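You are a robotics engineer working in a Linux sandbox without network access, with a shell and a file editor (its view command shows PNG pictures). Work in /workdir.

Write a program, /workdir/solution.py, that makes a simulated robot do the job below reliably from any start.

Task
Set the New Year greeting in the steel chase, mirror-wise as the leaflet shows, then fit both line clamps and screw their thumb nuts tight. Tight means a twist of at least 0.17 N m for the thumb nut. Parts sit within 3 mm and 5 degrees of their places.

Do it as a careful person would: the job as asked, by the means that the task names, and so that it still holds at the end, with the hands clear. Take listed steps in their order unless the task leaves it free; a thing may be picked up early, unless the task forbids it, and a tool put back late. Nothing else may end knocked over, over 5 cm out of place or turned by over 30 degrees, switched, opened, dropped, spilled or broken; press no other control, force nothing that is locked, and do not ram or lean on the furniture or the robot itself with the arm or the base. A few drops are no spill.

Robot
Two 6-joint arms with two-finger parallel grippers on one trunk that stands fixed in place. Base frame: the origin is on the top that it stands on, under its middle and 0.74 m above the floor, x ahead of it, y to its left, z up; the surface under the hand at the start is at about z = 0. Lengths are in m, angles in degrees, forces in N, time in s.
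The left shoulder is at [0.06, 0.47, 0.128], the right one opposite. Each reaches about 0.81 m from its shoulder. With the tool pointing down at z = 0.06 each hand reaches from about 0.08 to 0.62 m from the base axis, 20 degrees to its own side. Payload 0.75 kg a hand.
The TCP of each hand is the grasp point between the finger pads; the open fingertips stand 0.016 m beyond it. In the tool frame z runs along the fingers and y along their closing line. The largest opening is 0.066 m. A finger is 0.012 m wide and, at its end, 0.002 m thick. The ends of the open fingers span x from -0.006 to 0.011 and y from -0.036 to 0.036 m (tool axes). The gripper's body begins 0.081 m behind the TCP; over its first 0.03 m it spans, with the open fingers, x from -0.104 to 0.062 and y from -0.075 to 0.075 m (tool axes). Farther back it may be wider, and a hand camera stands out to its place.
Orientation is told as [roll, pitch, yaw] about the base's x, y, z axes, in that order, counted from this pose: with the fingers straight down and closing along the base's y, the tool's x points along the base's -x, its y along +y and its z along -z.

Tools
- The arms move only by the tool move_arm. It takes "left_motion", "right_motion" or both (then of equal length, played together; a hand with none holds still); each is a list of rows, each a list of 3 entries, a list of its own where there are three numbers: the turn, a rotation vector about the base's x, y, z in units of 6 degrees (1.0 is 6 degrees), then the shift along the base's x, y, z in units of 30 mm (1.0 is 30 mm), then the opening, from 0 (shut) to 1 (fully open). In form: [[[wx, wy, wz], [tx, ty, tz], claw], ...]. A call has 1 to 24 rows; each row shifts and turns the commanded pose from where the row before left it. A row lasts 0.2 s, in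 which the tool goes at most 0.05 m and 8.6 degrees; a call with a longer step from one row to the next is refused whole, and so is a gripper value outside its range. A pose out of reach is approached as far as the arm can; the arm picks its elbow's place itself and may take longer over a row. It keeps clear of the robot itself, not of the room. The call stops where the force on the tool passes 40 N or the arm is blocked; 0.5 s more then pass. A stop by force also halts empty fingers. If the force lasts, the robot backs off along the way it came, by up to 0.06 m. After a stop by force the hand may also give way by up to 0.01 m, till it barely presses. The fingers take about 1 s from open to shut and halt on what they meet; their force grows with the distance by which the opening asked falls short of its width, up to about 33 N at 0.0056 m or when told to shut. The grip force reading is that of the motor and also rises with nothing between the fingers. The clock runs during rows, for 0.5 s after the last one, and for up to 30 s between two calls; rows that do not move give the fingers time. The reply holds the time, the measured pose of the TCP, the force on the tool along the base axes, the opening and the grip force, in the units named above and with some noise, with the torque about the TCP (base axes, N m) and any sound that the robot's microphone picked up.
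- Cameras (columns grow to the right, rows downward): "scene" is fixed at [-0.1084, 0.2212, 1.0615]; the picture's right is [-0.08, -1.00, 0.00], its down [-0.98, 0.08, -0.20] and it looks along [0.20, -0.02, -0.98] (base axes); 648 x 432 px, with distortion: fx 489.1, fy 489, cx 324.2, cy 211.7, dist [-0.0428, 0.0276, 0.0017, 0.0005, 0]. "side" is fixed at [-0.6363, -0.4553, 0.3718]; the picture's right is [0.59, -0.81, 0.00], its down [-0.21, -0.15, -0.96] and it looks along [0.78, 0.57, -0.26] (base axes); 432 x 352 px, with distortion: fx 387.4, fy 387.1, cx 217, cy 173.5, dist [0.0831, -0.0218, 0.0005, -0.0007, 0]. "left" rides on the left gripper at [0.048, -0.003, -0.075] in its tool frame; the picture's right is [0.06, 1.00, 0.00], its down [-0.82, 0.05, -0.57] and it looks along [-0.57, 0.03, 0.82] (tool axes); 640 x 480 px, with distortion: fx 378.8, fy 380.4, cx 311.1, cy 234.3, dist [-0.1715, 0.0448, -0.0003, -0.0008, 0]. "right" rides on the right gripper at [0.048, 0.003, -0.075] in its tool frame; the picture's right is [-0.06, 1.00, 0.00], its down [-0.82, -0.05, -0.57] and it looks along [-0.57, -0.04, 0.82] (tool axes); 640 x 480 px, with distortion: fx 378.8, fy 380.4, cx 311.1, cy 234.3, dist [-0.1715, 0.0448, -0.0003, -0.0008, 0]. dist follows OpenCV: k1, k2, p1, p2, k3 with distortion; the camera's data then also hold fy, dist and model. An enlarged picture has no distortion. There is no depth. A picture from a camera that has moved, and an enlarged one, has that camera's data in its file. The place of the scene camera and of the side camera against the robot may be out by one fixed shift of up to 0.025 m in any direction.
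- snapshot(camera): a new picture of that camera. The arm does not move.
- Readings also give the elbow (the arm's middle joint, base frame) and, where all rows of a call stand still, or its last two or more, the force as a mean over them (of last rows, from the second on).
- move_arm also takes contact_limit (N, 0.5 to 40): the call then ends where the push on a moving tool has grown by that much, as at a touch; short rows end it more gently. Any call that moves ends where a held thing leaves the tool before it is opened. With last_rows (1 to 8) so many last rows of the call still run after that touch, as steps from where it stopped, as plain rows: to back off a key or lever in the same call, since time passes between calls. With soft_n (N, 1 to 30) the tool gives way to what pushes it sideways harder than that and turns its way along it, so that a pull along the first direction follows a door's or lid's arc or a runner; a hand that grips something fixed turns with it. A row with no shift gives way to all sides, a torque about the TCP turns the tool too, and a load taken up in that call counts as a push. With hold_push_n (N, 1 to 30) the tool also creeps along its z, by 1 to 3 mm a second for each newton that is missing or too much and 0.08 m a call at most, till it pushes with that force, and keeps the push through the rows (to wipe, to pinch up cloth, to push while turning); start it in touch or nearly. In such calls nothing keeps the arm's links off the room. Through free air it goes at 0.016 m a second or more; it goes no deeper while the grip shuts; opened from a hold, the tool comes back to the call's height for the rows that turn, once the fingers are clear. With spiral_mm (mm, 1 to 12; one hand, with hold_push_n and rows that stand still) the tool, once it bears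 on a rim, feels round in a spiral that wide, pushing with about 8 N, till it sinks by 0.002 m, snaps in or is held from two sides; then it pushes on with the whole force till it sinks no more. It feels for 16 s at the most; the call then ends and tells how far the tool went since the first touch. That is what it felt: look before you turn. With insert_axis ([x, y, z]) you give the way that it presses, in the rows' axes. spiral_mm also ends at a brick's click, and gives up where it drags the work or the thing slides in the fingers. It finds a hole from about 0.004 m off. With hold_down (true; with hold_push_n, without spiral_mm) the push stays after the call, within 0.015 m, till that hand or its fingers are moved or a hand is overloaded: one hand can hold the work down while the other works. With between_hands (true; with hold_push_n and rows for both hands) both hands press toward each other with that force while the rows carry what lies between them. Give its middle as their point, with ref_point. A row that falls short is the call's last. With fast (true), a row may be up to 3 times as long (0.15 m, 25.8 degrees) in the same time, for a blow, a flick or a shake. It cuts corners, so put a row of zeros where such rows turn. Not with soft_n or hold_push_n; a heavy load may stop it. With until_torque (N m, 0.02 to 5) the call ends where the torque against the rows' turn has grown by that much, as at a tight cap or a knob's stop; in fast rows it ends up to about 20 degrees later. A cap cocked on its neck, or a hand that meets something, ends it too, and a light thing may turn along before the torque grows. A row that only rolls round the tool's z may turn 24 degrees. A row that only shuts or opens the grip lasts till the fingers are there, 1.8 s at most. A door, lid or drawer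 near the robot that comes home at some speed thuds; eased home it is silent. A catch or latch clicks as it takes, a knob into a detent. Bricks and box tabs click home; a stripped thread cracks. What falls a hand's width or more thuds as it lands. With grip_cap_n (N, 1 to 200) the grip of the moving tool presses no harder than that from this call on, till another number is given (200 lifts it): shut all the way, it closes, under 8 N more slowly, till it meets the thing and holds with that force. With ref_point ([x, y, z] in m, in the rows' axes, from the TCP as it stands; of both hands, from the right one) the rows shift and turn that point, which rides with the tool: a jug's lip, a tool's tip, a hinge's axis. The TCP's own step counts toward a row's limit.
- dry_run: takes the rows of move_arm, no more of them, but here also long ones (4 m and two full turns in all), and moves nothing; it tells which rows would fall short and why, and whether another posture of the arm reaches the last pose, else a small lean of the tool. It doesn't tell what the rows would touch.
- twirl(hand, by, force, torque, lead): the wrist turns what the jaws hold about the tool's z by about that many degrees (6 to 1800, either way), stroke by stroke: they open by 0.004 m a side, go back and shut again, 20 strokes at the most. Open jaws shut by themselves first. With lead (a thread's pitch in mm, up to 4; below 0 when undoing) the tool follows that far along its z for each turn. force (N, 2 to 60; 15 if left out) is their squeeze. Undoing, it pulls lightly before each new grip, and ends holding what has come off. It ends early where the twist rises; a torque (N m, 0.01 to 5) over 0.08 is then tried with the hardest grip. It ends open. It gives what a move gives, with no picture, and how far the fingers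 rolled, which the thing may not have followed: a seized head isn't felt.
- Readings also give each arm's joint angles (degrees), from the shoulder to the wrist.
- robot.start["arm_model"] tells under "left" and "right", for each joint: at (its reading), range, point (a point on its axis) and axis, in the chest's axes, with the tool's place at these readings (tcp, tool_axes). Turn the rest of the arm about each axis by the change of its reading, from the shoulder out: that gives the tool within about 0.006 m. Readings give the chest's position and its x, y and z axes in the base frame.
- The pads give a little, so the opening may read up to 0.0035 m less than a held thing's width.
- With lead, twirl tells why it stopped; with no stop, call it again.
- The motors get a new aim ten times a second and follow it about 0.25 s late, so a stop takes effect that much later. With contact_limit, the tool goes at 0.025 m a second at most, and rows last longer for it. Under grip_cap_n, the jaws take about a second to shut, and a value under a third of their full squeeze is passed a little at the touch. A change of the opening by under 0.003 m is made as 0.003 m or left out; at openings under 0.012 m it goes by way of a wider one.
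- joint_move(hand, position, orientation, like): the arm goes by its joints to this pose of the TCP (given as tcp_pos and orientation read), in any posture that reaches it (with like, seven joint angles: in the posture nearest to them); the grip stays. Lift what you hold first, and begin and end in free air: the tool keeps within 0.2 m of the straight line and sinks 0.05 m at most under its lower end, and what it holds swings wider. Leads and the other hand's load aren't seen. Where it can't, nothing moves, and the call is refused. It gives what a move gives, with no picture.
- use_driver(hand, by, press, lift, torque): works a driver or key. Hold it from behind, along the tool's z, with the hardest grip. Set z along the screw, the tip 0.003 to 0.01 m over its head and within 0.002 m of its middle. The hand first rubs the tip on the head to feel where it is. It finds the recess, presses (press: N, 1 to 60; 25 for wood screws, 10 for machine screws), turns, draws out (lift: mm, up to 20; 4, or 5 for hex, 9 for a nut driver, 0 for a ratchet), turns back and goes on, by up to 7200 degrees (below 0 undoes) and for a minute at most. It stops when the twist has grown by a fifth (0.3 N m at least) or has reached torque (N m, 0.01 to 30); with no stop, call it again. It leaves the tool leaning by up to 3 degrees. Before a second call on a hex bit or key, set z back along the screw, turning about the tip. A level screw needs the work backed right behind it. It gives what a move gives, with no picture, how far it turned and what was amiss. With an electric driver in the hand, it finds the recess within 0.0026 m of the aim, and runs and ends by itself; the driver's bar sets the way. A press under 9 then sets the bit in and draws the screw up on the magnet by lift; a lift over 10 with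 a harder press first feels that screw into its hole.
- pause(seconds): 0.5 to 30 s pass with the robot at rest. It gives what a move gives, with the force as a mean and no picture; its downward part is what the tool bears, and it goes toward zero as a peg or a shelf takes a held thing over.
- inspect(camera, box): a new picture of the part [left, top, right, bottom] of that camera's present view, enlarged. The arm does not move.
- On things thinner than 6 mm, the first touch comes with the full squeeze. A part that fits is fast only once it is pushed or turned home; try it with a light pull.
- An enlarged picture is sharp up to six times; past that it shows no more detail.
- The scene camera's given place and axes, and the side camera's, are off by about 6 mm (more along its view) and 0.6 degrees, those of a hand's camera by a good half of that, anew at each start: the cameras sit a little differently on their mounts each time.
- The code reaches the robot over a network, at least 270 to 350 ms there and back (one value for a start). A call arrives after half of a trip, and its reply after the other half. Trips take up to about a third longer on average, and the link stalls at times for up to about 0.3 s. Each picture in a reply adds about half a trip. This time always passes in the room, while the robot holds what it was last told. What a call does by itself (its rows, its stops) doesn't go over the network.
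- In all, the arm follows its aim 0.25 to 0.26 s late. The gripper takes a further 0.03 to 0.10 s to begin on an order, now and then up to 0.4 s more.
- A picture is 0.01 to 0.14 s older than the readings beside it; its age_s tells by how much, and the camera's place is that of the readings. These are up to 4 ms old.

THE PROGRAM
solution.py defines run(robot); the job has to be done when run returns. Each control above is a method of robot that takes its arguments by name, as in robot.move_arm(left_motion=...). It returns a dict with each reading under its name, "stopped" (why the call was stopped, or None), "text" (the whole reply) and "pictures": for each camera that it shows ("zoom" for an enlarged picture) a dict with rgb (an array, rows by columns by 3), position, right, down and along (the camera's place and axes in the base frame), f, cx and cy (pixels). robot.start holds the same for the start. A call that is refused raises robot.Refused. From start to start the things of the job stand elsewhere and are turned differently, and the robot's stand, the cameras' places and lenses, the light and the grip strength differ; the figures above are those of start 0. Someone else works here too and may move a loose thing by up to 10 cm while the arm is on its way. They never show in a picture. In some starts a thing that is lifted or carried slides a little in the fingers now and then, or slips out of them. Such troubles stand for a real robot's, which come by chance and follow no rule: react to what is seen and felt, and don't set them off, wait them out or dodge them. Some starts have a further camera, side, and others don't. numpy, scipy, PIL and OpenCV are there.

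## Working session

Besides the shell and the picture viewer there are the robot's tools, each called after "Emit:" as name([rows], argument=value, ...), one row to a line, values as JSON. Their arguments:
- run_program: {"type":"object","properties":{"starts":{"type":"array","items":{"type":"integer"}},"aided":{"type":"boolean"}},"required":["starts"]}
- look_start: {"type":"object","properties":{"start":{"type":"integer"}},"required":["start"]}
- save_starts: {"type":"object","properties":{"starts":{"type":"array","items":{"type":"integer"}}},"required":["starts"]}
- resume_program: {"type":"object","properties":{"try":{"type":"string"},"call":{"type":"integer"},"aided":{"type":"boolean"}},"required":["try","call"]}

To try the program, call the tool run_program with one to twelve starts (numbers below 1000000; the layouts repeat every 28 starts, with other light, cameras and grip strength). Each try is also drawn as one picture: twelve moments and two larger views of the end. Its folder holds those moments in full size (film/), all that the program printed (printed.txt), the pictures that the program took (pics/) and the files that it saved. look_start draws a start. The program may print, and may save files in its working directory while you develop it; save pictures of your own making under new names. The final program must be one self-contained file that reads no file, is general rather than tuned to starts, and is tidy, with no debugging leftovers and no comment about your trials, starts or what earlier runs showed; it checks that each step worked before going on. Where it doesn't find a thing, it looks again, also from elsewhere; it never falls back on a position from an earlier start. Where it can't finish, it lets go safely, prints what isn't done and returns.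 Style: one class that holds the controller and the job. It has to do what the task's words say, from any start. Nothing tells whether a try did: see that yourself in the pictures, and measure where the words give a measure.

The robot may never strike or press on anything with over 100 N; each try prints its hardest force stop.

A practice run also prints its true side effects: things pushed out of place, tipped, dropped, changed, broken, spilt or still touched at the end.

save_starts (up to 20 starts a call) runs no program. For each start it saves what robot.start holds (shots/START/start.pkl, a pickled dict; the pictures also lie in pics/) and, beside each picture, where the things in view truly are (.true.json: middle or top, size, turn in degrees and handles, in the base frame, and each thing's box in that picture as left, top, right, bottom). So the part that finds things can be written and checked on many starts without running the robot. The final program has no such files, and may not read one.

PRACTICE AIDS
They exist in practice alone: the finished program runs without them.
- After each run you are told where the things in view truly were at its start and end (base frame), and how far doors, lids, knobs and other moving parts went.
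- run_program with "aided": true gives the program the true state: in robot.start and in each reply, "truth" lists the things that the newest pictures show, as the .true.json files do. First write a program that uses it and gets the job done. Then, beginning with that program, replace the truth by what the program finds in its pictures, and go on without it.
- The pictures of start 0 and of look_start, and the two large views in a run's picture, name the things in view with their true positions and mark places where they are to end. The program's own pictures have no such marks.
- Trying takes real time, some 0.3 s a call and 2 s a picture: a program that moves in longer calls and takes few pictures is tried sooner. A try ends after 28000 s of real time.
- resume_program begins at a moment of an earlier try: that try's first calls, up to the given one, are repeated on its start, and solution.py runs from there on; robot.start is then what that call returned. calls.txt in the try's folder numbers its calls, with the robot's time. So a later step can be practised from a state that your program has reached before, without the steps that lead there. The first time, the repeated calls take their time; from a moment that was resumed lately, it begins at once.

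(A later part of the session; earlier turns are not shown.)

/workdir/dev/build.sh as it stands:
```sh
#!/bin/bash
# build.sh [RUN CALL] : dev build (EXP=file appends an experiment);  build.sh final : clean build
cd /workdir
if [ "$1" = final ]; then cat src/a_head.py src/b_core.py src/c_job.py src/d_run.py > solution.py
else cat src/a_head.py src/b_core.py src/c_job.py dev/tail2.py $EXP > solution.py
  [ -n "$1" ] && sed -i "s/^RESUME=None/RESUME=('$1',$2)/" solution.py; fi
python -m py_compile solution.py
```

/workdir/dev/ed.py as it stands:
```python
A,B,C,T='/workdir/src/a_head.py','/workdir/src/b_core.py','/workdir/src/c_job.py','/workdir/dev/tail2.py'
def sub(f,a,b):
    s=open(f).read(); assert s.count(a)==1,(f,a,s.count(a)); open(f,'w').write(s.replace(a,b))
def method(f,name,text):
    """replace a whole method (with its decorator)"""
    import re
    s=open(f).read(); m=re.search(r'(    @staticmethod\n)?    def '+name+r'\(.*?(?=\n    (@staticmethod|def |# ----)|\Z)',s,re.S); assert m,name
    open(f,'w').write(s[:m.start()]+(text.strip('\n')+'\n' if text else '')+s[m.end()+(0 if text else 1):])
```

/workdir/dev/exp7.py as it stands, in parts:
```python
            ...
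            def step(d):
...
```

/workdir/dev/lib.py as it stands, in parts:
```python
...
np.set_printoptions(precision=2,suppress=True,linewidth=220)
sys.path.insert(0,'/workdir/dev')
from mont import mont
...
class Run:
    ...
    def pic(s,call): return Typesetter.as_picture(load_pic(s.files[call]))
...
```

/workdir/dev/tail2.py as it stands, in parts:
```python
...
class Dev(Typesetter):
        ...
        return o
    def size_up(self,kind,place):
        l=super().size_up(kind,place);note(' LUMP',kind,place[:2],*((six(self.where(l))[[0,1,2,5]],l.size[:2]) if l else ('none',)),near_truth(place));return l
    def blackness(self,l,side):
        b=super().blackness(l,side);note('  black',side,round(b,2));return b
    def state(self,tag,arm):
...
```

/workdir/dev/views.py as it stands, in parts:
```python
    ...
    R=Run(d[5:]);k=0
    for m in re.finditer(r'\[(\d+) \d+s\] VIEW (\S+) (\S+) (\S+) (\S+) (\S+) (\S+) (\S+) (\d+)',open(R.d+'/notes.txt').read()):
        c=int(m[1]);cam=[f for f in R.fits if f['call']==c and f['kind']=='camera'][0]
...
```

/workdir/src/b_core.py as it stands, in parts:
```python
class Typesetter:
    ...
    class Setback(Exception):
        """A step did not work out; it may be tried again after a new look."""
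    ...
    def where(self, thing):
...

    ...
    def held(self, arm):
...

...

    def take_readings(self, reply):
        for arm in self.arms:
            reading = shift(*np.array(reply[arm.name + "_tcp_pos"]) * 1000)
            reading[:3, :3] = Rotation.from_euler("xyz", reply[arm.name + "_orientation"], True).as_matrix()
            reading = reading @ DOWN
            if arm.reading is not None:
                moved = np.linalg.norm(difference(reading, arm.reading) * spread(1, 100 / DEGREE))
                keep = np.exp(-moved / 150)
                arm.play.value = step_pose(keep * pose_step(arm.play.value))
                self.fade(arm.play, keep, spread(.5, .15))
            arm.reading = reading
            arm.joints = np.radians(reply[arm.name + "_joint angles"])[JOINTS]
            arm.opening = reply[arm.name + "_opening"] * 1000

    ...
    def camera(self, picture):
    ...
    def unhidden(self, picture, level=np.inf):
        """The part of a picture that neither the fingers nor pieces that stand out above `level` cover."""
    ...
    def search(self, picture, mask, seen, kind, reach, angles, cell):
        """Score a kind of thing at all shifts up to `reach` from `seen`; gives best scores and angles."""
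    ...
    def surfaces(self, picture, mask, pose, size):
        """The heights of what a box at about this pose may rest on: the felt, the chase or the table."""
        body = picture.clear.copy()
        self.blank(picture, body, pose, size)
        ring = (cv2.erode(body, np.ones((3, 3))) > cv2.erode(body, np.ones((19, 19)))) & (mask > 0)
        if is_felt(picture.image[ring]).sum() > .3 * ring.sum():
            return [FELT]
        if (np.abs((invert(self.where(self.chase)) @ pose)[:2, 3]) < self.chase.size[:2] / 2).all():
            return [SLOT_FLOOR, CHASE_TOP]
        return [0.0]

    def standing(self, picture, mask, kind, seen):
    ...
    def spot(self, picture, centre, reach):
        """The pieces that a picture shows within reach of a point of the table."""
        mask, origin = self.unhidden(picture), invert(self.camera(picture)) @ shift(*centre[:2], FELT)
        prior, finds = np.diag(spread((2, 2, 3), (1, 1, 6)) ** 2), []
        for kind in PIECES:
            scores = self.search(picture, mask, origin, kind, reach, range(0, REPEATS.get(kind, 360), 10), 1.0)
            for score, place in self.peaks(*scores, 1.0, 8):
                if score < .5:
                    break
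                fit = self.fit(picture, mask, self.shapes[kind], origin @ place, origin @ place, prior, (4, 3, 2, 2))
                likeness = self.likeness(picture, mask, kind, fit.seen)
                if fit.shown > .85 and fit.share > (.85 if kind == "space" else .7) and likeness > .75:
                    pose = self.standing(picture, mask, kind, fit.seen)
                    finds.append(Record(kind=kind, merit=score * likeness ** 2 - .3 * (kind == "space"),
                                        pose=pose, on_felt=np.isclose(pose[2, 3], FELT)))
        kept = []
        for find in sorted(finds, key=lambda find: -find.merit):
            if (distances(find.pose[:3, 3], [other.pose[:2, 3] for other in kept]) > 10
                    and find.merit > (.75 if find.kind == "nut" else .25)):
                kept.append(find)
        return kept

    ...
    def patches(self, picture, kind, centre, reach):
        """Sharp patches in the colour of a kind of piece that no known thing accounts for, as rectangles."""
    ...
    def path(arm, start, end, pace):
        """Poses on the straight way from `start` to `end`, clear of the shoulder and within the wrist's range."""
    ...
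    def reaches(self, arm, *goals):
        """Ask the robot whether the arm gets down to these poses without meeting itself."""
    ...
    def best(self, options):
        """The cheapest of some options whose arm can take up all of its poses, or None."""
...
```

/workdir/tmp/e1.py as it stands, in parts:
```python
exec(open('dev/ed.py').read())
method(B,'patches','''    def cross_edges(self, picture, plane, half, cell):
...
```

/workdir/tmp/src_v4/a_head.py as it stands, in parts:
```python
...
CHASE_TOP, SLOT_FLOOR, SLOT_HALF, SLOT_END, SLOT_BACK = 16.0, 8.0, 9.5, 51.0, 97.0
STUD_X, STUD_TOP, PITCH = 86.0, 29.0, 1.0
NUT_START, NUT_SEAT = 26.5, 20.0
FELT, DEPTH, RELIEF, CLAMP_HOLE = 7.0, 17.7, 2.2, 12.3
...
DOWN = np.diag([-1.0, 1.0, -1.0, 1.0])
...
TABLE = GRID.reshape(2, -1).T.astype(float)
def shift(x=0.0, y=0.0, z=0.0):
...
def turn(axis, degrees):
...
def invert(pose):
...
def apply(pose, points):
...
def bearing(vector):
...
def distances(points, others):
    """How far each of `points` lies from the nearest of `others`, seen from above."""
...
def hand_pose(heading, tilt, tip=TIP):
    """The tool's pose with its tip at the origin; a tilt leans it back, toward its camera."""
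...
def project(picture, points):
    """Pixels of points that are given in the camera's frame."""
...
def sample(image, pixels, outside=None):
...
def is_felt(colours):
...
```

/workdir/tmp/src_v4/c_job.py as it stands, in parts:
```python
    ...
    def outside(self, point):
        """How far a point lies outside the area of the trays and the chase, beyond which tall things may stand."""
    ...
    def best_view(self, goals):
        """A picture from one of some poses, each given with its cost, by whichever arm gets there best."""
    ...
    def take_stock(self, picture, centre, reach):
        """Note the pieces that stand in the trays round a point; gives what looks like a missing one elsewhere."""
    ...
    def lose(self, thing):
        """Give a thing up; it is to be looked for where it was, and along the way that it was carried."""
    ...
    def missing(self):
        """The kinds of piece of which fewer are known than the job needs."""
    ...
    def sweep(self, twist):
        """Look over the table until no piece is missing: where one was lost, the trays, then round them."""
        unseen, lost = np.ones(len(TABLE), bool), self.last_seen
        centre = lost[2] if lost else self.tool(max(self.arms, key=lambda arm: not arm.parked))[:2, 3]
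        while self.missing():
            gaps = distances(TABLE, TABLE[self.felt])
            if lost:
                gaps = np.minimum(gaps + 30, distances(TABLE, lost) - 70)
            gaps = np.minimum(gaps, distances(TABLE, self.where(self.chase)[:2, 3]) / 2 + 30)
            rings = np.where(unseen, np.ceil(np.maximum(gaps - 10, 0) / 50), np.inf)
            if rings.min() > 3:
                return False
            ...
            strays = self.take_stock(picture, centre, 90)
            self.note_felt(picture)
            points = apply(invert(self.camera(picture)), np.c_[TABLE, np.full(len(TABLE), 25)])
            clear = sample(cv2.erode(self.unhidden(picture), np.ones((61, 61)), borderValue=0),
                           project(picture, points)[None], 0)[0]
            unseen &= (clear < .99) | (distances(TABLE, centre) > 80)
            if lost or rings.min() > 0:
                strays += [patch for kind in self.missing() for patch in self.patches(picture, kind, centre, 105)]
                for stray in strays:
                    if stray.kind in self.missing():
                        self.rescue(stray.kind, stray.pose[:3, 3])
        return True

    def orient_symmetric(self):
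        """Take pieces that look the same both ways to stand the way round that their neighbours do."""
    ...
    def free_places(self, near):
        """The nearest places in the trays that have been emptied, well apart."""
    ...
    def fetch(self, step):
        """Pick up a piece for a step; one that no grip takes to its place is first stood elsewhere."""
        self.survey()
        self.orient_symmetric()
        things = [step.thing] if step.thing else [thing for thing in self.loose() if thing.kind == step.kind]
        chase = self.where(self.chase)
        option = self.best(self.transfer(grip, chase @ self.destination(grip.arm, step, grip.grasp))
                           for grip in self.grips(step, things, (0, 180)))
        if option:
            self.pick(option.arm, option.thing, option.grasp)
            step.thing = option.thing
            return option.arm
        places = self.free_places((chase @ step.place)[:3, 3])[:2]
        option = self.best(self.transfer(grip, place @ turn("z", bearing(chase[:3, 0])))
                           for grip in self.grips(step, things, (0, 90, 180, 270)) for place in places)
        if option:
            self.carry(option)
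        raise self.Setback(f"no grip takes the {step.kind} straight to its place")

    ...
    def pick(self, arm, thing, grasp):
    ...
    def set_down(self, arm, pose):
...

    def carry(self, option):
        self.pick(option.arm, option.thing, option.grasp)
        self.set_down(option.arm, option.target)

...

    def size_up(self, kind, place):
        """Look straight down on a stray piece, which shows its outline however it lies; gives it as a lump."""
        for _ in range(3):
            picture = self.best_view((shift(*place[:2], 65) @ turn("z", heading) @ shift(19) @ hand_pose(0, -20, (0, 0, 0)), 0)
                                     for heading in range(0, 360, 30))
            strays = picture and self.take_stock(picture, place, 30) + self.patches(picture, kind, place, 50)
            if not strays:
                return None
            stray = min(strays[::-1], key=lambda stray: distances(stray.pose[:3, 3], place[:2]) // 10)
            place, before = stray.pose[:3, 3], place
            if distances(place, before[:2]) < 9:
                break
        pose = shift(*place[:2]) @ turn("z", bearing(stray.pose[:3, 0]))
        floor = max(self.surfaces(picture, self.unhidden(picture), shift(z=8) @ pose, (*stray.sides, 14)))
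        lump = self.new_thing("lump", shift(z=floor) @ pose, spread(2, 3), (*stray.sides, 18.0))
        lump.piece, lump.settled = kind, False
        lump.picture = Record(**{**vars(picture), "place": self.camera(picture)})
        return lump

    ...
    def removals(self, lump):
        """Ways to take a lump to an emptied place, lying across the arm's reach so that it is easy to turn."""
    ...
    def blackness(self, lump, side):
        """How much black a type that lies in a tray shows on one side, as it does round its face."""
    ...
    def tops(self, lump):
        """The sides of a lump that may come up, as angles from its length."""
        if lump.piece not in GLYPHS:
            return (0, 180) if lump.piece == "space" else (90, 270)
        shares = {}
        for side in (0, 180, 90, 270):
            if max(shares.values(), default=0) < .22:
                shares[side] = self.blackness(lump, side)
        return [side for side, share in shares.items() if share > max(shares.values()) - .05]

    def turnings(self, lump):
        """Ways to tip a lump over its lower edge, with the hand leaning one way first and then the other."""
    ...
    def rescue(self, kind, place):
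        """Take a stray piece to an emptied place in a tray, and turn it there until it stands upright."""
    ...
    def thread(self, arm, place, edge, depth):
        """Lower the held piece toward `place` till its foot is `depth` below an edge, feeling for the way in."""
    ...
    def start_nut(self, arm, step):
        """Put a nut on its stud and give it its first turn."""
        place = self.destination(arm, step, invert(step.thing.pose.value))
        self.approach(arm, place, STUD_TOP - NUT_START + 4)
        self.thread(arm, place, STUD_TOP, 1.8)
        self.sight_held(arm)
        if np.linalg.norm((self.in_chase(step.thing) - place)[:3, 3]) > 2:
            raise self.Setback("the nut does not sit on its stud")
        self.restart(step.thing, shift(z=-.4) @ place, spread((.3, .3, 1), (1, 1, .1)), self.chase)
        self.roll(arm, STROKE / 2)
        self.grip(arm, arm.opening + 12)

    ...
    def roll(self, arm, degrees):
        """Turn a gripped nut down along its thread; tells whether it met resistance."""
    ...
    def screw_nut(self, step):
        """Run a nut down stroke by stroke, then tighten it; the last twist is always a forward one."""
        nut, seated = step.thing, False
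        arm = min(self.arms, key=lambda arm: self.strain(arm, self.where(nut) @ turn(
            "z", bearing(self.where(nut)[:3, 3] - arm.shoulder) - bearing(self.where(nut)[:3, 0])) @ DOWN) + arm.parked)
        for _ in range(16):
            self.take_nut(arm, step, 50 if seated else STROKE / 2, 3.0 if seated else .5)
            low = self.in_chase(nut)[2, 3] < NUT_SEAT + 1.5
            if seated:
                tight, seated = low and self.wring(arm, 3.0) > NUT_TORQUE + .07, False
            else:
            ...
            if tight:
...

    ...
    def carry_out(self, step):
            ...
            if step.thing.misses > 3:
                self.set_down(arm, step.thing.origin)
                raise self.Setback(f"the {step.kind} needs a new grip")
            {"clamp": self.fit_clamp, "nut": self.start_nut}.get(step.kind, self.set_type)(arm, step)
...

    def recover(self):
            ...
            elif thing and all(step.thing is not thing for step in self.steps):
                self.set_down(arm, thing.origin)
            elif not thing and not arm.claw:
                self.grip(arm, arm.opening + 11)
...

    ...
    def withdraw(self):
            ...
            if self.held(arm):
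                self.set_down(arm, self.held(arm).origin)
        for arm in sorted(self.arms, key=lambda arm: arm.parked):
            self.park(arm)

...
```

View /workdir/tmp/m.png

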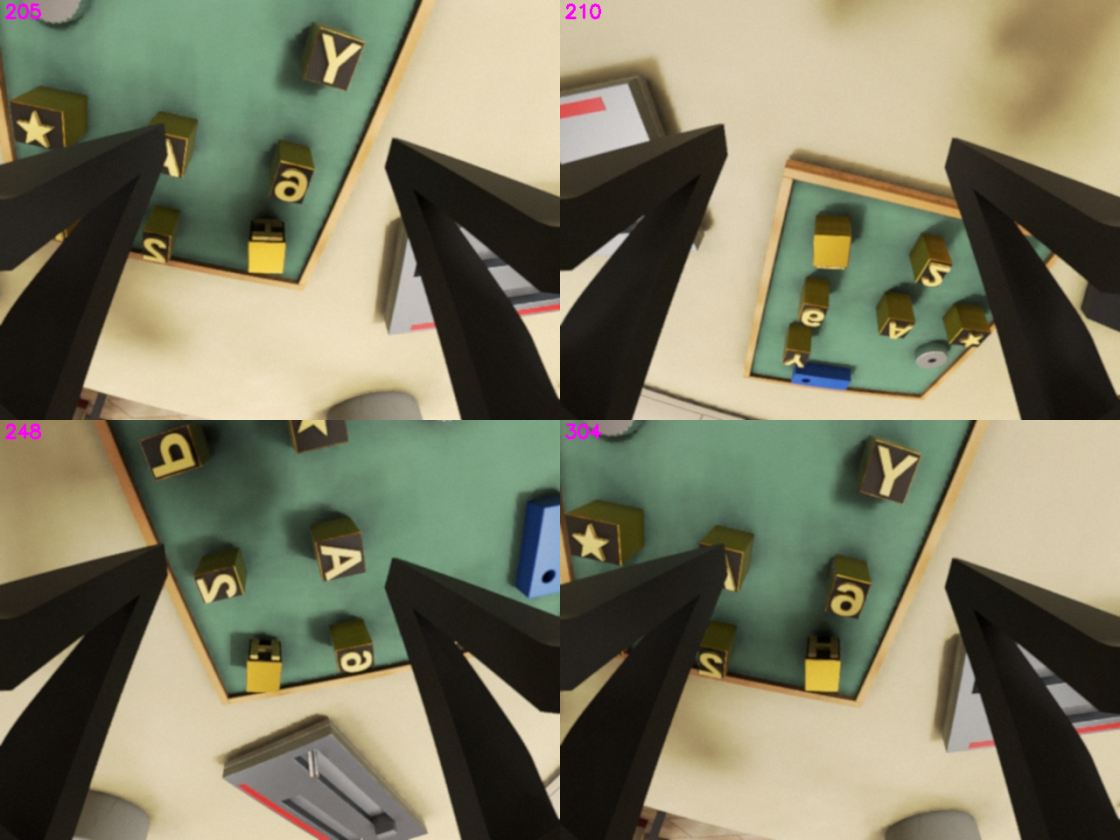

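```bash
cd /workdir; cat > dev/blk.py <<'E'
import sys,re;sys.path.insert(0,'/workdir/dev')
from lib import *
ims=[]
for run in sys.argv[1:]:
    R=Run(run);lump=None
    for l in open(R.d+'/notes.txt'):
        if m:=re.search(r'LUMP (\S+) \[.*?\] \[(.*?)\] \[(.*?)\]',l): lump=m[1],np.array(m[2].split(),float),np.array(m[3].split(),float)
        if m:=re.match(r'\[(\d+).*black (\d+) (\S+)',l):
            c,side=int(m[1]),int(m[2]);f=[f for f in R.fits if f['call']==c and f['kind']=='camera']
            if not f: continue
            f=f[0];pic=R.pic(c);pose=shift(*lump[1][:3])@turn('z',lump[1][3]+side);length,width=np.roll(lump[2],side//90)
            V=invert(f['tool']@f['seat'])@pose
            big=sample(pic.image,project(pic,apply(V,np.dstack(np.meshgrid(length/2,np.linspace(-16,16,96),np.linspace(26,-8,102)))[...].reshape(96,-1,3)))) if 0 else None
            Y,Z=np.meshgrid(np.linspace(-16,16,96),np.linspace(26,-8,102));big=sample(pic.image,project(pic,apply(V,np.dstack([0*Y+length/2,Y,Z]))))
            Y,Z=np.meshgrid(np.linspace(-.35,.35,15)*width,np.linspace(1,14,14));col=sample(pic.image,project(pic,apply(V,np.dstack([0*Y+length/2,Y,Z])))).reshape(-1,3)
            red=np.percentile(col[:,0],25);felt=np.median(pic.image[is_felt(pic.image)][:,1])
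            im=np.clip(big*1.5,0,255).astype(np.uint8)[...,::-1].copy()
            im=np.vstack([im,np.zeros((44,96,3),np.uint8)])
            for i,t in enumerate((f'{lump[0]} {c} {side}',f'old {m[3]}',f'{red:.0f}/{felt:.0f} {np.percentile(col.max(1),25):.0f}')): cv2.putText(im,t,(1,113+14*i),0,.38,(255,255,255),1)
            ims.append(im)
while len(ims)%12: ims.append(ims[0]*0)
cv2.imwrite('tmp/m.png',np.vstack([np.hstack(ims[i:i+12]) for i in range(0,len(ims),12)]))
E
python dev/blk.py 028_start4 028_start54
```

```text
(no output)
```

View /workdir/tmp/m.png

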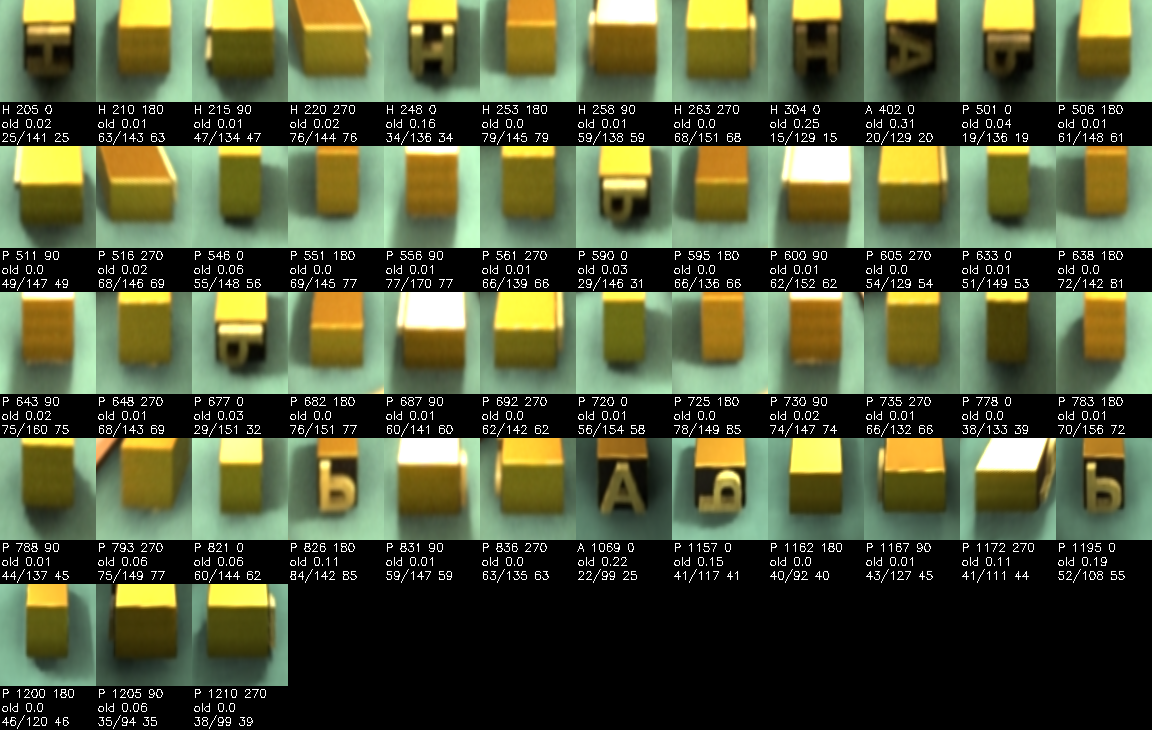

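```bash
cd /workdir; python - <<'E'
s=open('dev/blk.py').read()
s=s.replace("            im=np.clip","            Y,Z=np.meshgrid(np.linspace(-.3,.3,15)*width,np.linspace(2.5,11.5,10));g=np.log(sample(pic.image,project(pic,apply(V,np.dstack([0*Y+length/2,Y,Z])))).sum(2)+36);print(c,round(float(g.std(1).mean()),3),end=' | ')\n            im=np.clip")
open('dev/blk.py','w').write(s)
E
python dev/blk.py 028_start4 028_start54
```

```text
205 0.217 | 210 0.016 | 215 0.017 | 220 0.021 | 248 0.287 | 253 0.011 | 258 0.018 | 263 0.019 | 304 0.256 | 402 0.258 | 501 0.296 | 506 0.012 | 511 0.018 | 516 0.02 | 546 0.02 | 551 0.019 | 556 0.017 | 561 0.021 | 590 0.31 | 595 0.011 | 600 0.014 | 605 0.023 | 633 0.017 | 638 0.018 | 643 0.022 | 648 0.021 | 677 0.313 | 682 0.01 | 687 0.022 | 692 0.017 | 720 0.019 | 725 0.017 | 730 0.029 | 735 0.018 | 778 0.029 | 783 0.021 | 788 0.02 | 793 0.02 | 821 0.009 | 826 0.13 | 831 0.016 | 836 0.011 | 1069 0.348 | 1157 0.338 | 1162 0.012 | 1167 0.015 | 1172 0.035 | 1195 0.193 | 1200 0.013 | 1205 0.012 | 1210 0.012 | 
```

```bash
cd /workdir; cat > tmp/e2.py <<'E'
exec(open('dev/ed.py').read())
method(C,'blackness','''    def pattern(self, lump, side):
        """How patterned one side of a type is that lies in a tray; only its face is not plain."""
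        pose = self.where(lump) @ turn("z", side)
        picture = self.best_view((pose @ turn("z", 180 + swing) @ shift(-back, 0, 65) @ DOWN, abs(swing) / 20 + cost)
                                 for swing in (0, 25, -25) for back, cost in ((70, 0), (35, 1)))
        if not picture:
            return .07
        length, width = np.roll(lump.size[:2], side // 90)
        end = [[(length / 2, y * width, z) for y in np.linspace(-.3, .3, 15)] for z in range(3, 12)]
        colours = sample(picture.image, project(picture, apply(invert(self.camera(picture)) @ pose, end)))
        return np.log(colours.sum(2) + 36).std(1).mean()
''')
sub(C,'''        shares = {}
        for side in (0, 180, 90, 270):
            if max(shares.values(), default=0) < .22:
                shares[side] = self.blackness(lump, side)
        return [side for side, share in shares.items() if share > max(shares.values()) - .05]
''','''        patterns = {}
        for side in (0, 180, 90, 270) if lump.size[0] < lump.size[1] + 3 else (0, 180):
            if max(patterns.values(), default=0) < .15:
                patterns[side] = self.pattern(lump, side)
        return [side for side, pattern in patterns.items() if pattern > max(patterns.values()) - .03]
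''')
sub(T,'''    def blackness(self,l,side):
        b=super().blackness(l,side)''','''    def pattern(self,l,side):
        b=super().pattern(l,side)''')
sub(T,'''    def size_up(self,kind,place):
        l=super().size_up(kind,place)''','''    def size_up(self,kind,place,*a):
        l=super().size_up(kind,place,*a)''')
sub(B,'''        if (np.abs((invert(self.where(self.chase)) @ pose)[:2, 3]) < self.chase.size[:2] / 2).all():
            return [SLOT_FLOOR, CHASE_TOP]
        return [0.0]
''','''        return [SLOT_FLOOR, CHASE_TOP] if self.over_chase(pose[:2, 3]) else [0.0]
''')
sub(B,'''    def take_readings(self, reply):''','''    def over_chase(self, point):
        return (np.abs(apply(invert(self.where(self.chase)), (*point[:2], 0))[:2]) < self.chase.size[:2] / 2).all()

    def take_readings(self, reply):''')
sub(B,'''        mask, origin = self.unhidden(picture), invert(self.camera(picture)) @ shift(*centre[:2], FELT)
''','''        level = (SLOT_FLOOR + CHASE_TOP) / 2 if self.over_chase(centre) else FELT
        mask, origin = self.unhidden(picture), invert(self.camera(picture)) @ shift(*centre[:2], level)
''')
sub(C,'''        unseen, lost = np.ones(len(TABLE), bool), self.last_seen
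''','''        unseen, lost, examined = np.ones(len(TABLE), bool), self.last_seen, []
''')
sub(C,'''                for stray in strays:
                    if stray.kind in self.missing():
                        self.rescue(stray.kind, stray.pose[:3, 3])
''','''                for stray in strays:
                    place = stray.pose[:3, 3]
                    if stray.kind in self.missing() and self.outside(place) < 130 and distances(place, examined) > 15:
                        self.rescue(stray.kind, place)
                        examined.append(place[:2])
''')
sub(C,'''    def size_up(self, kind, place):
        """Look straight down on a stray piece, which shows its outline however it lies; gives it as a lump."""
        for _ in range(3):
            picture = self.best_view((shift(*place[:2], 65) @ turn("z", heading) @ shift(19) @ hand_pose(0, -20, (0, 0, 0)), 0)
                                     for heading in range(0, 360, 30))
            strays = picture and self.take_stock(picture, place, 30) + self.patches(picture, kind, place, 50)
            if not strays:
                return None
''','''    def size_up(self, kind, place, lying):
        """Look straight down on a stray piece, which shows its outline however it lies; gives it as a lump."""
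        plumb = shift(19, 0, 65) @ hand_pose(0, -20, (0, 0, 0))
        for _ in range(3):
            picture = self.best_view((shift(*place[:2]) @ turn("z", side) @ plumb, 0) for side in range(0, 360, 30))
            if not picture:
                return None
            strays = ([] if lying else self.take_stock(picture, place, 30)) + self.patches(picture, kind, place, 50)
            if not strays:
                return None
''')
method(C,'rescue','''    def rescue(self, kind, place, lying=False):
        """Take a stray piece to an emptied place in a tray, and turn it there until it stands upright."""
        for moves in range(8):
            lump = self.size_up(kind, place, lying)
            if not lump:
                return
            lump.settled = moves > 0
            turning = lump.settled and self.best(self.turnings(lump))
            option = turning or self.best(self.removals(lump))
            if option:
                self.carry(option)
            self.lose(lump)
            if not option:
                return
            place, lying = option.target[:3, 3], lying and not turning
''')
sub(C,'''            self.pick(option.arm, option.thing, option.grasp)
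            step.thing = option.thing
            return option.arm
''','''            self.pick(option.arm, option.thing, option.grasp)
            if step.kind == "space" and option.arm.opening > DEPTH:
                self.put_back(option.arm)
                self.lose(option.thing)
                self.rescue(step.kind, self.where(option.thing)[:3, 3], lying=True)
                raise self.Setback("the space lay on its side")
            step.thing = option.thing
            return option.arm
''')
sub(C,'''    def carry(self, option):''','''    def put_back(self, arm):
        """Stand what the hand holds on the emptied place nearest to where it came from."""
        origin, grasp = self.held(arm).origin, invert(self.held(arm).pose.value)
        places = [place @ turn("z", bearing(origin[:3, 0])) for place in self.free_places(origin[:3, 3])]
        self.set_down(arm, next((place for place in places if self.reaches(arm, place @ grasp)), origin))

    def carry(self, option):''')
sub(C,"                self.set_down(arm, step.thing.origin)\n","                self.put_back(arm)\n")
sub(C,"                self.set_down(arm, thing.origin)\n","                self.put_back(arm)\n")
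sub(C,"                self.set_down(arm, self.held(arm).origin)\n","                self.put_back(arm)\n")
sub(C,"self.thread(arm, place, STUD_TOP, 1.8)","self.thread(arm, place, STUD_TOP, 1.3)")
sub(C,"< NUT_SEAT + 1.5","< NUT_SEAT + 2.2")
E
python tmp/e2.py; dev/build.sh
```

```text
(no output)
```

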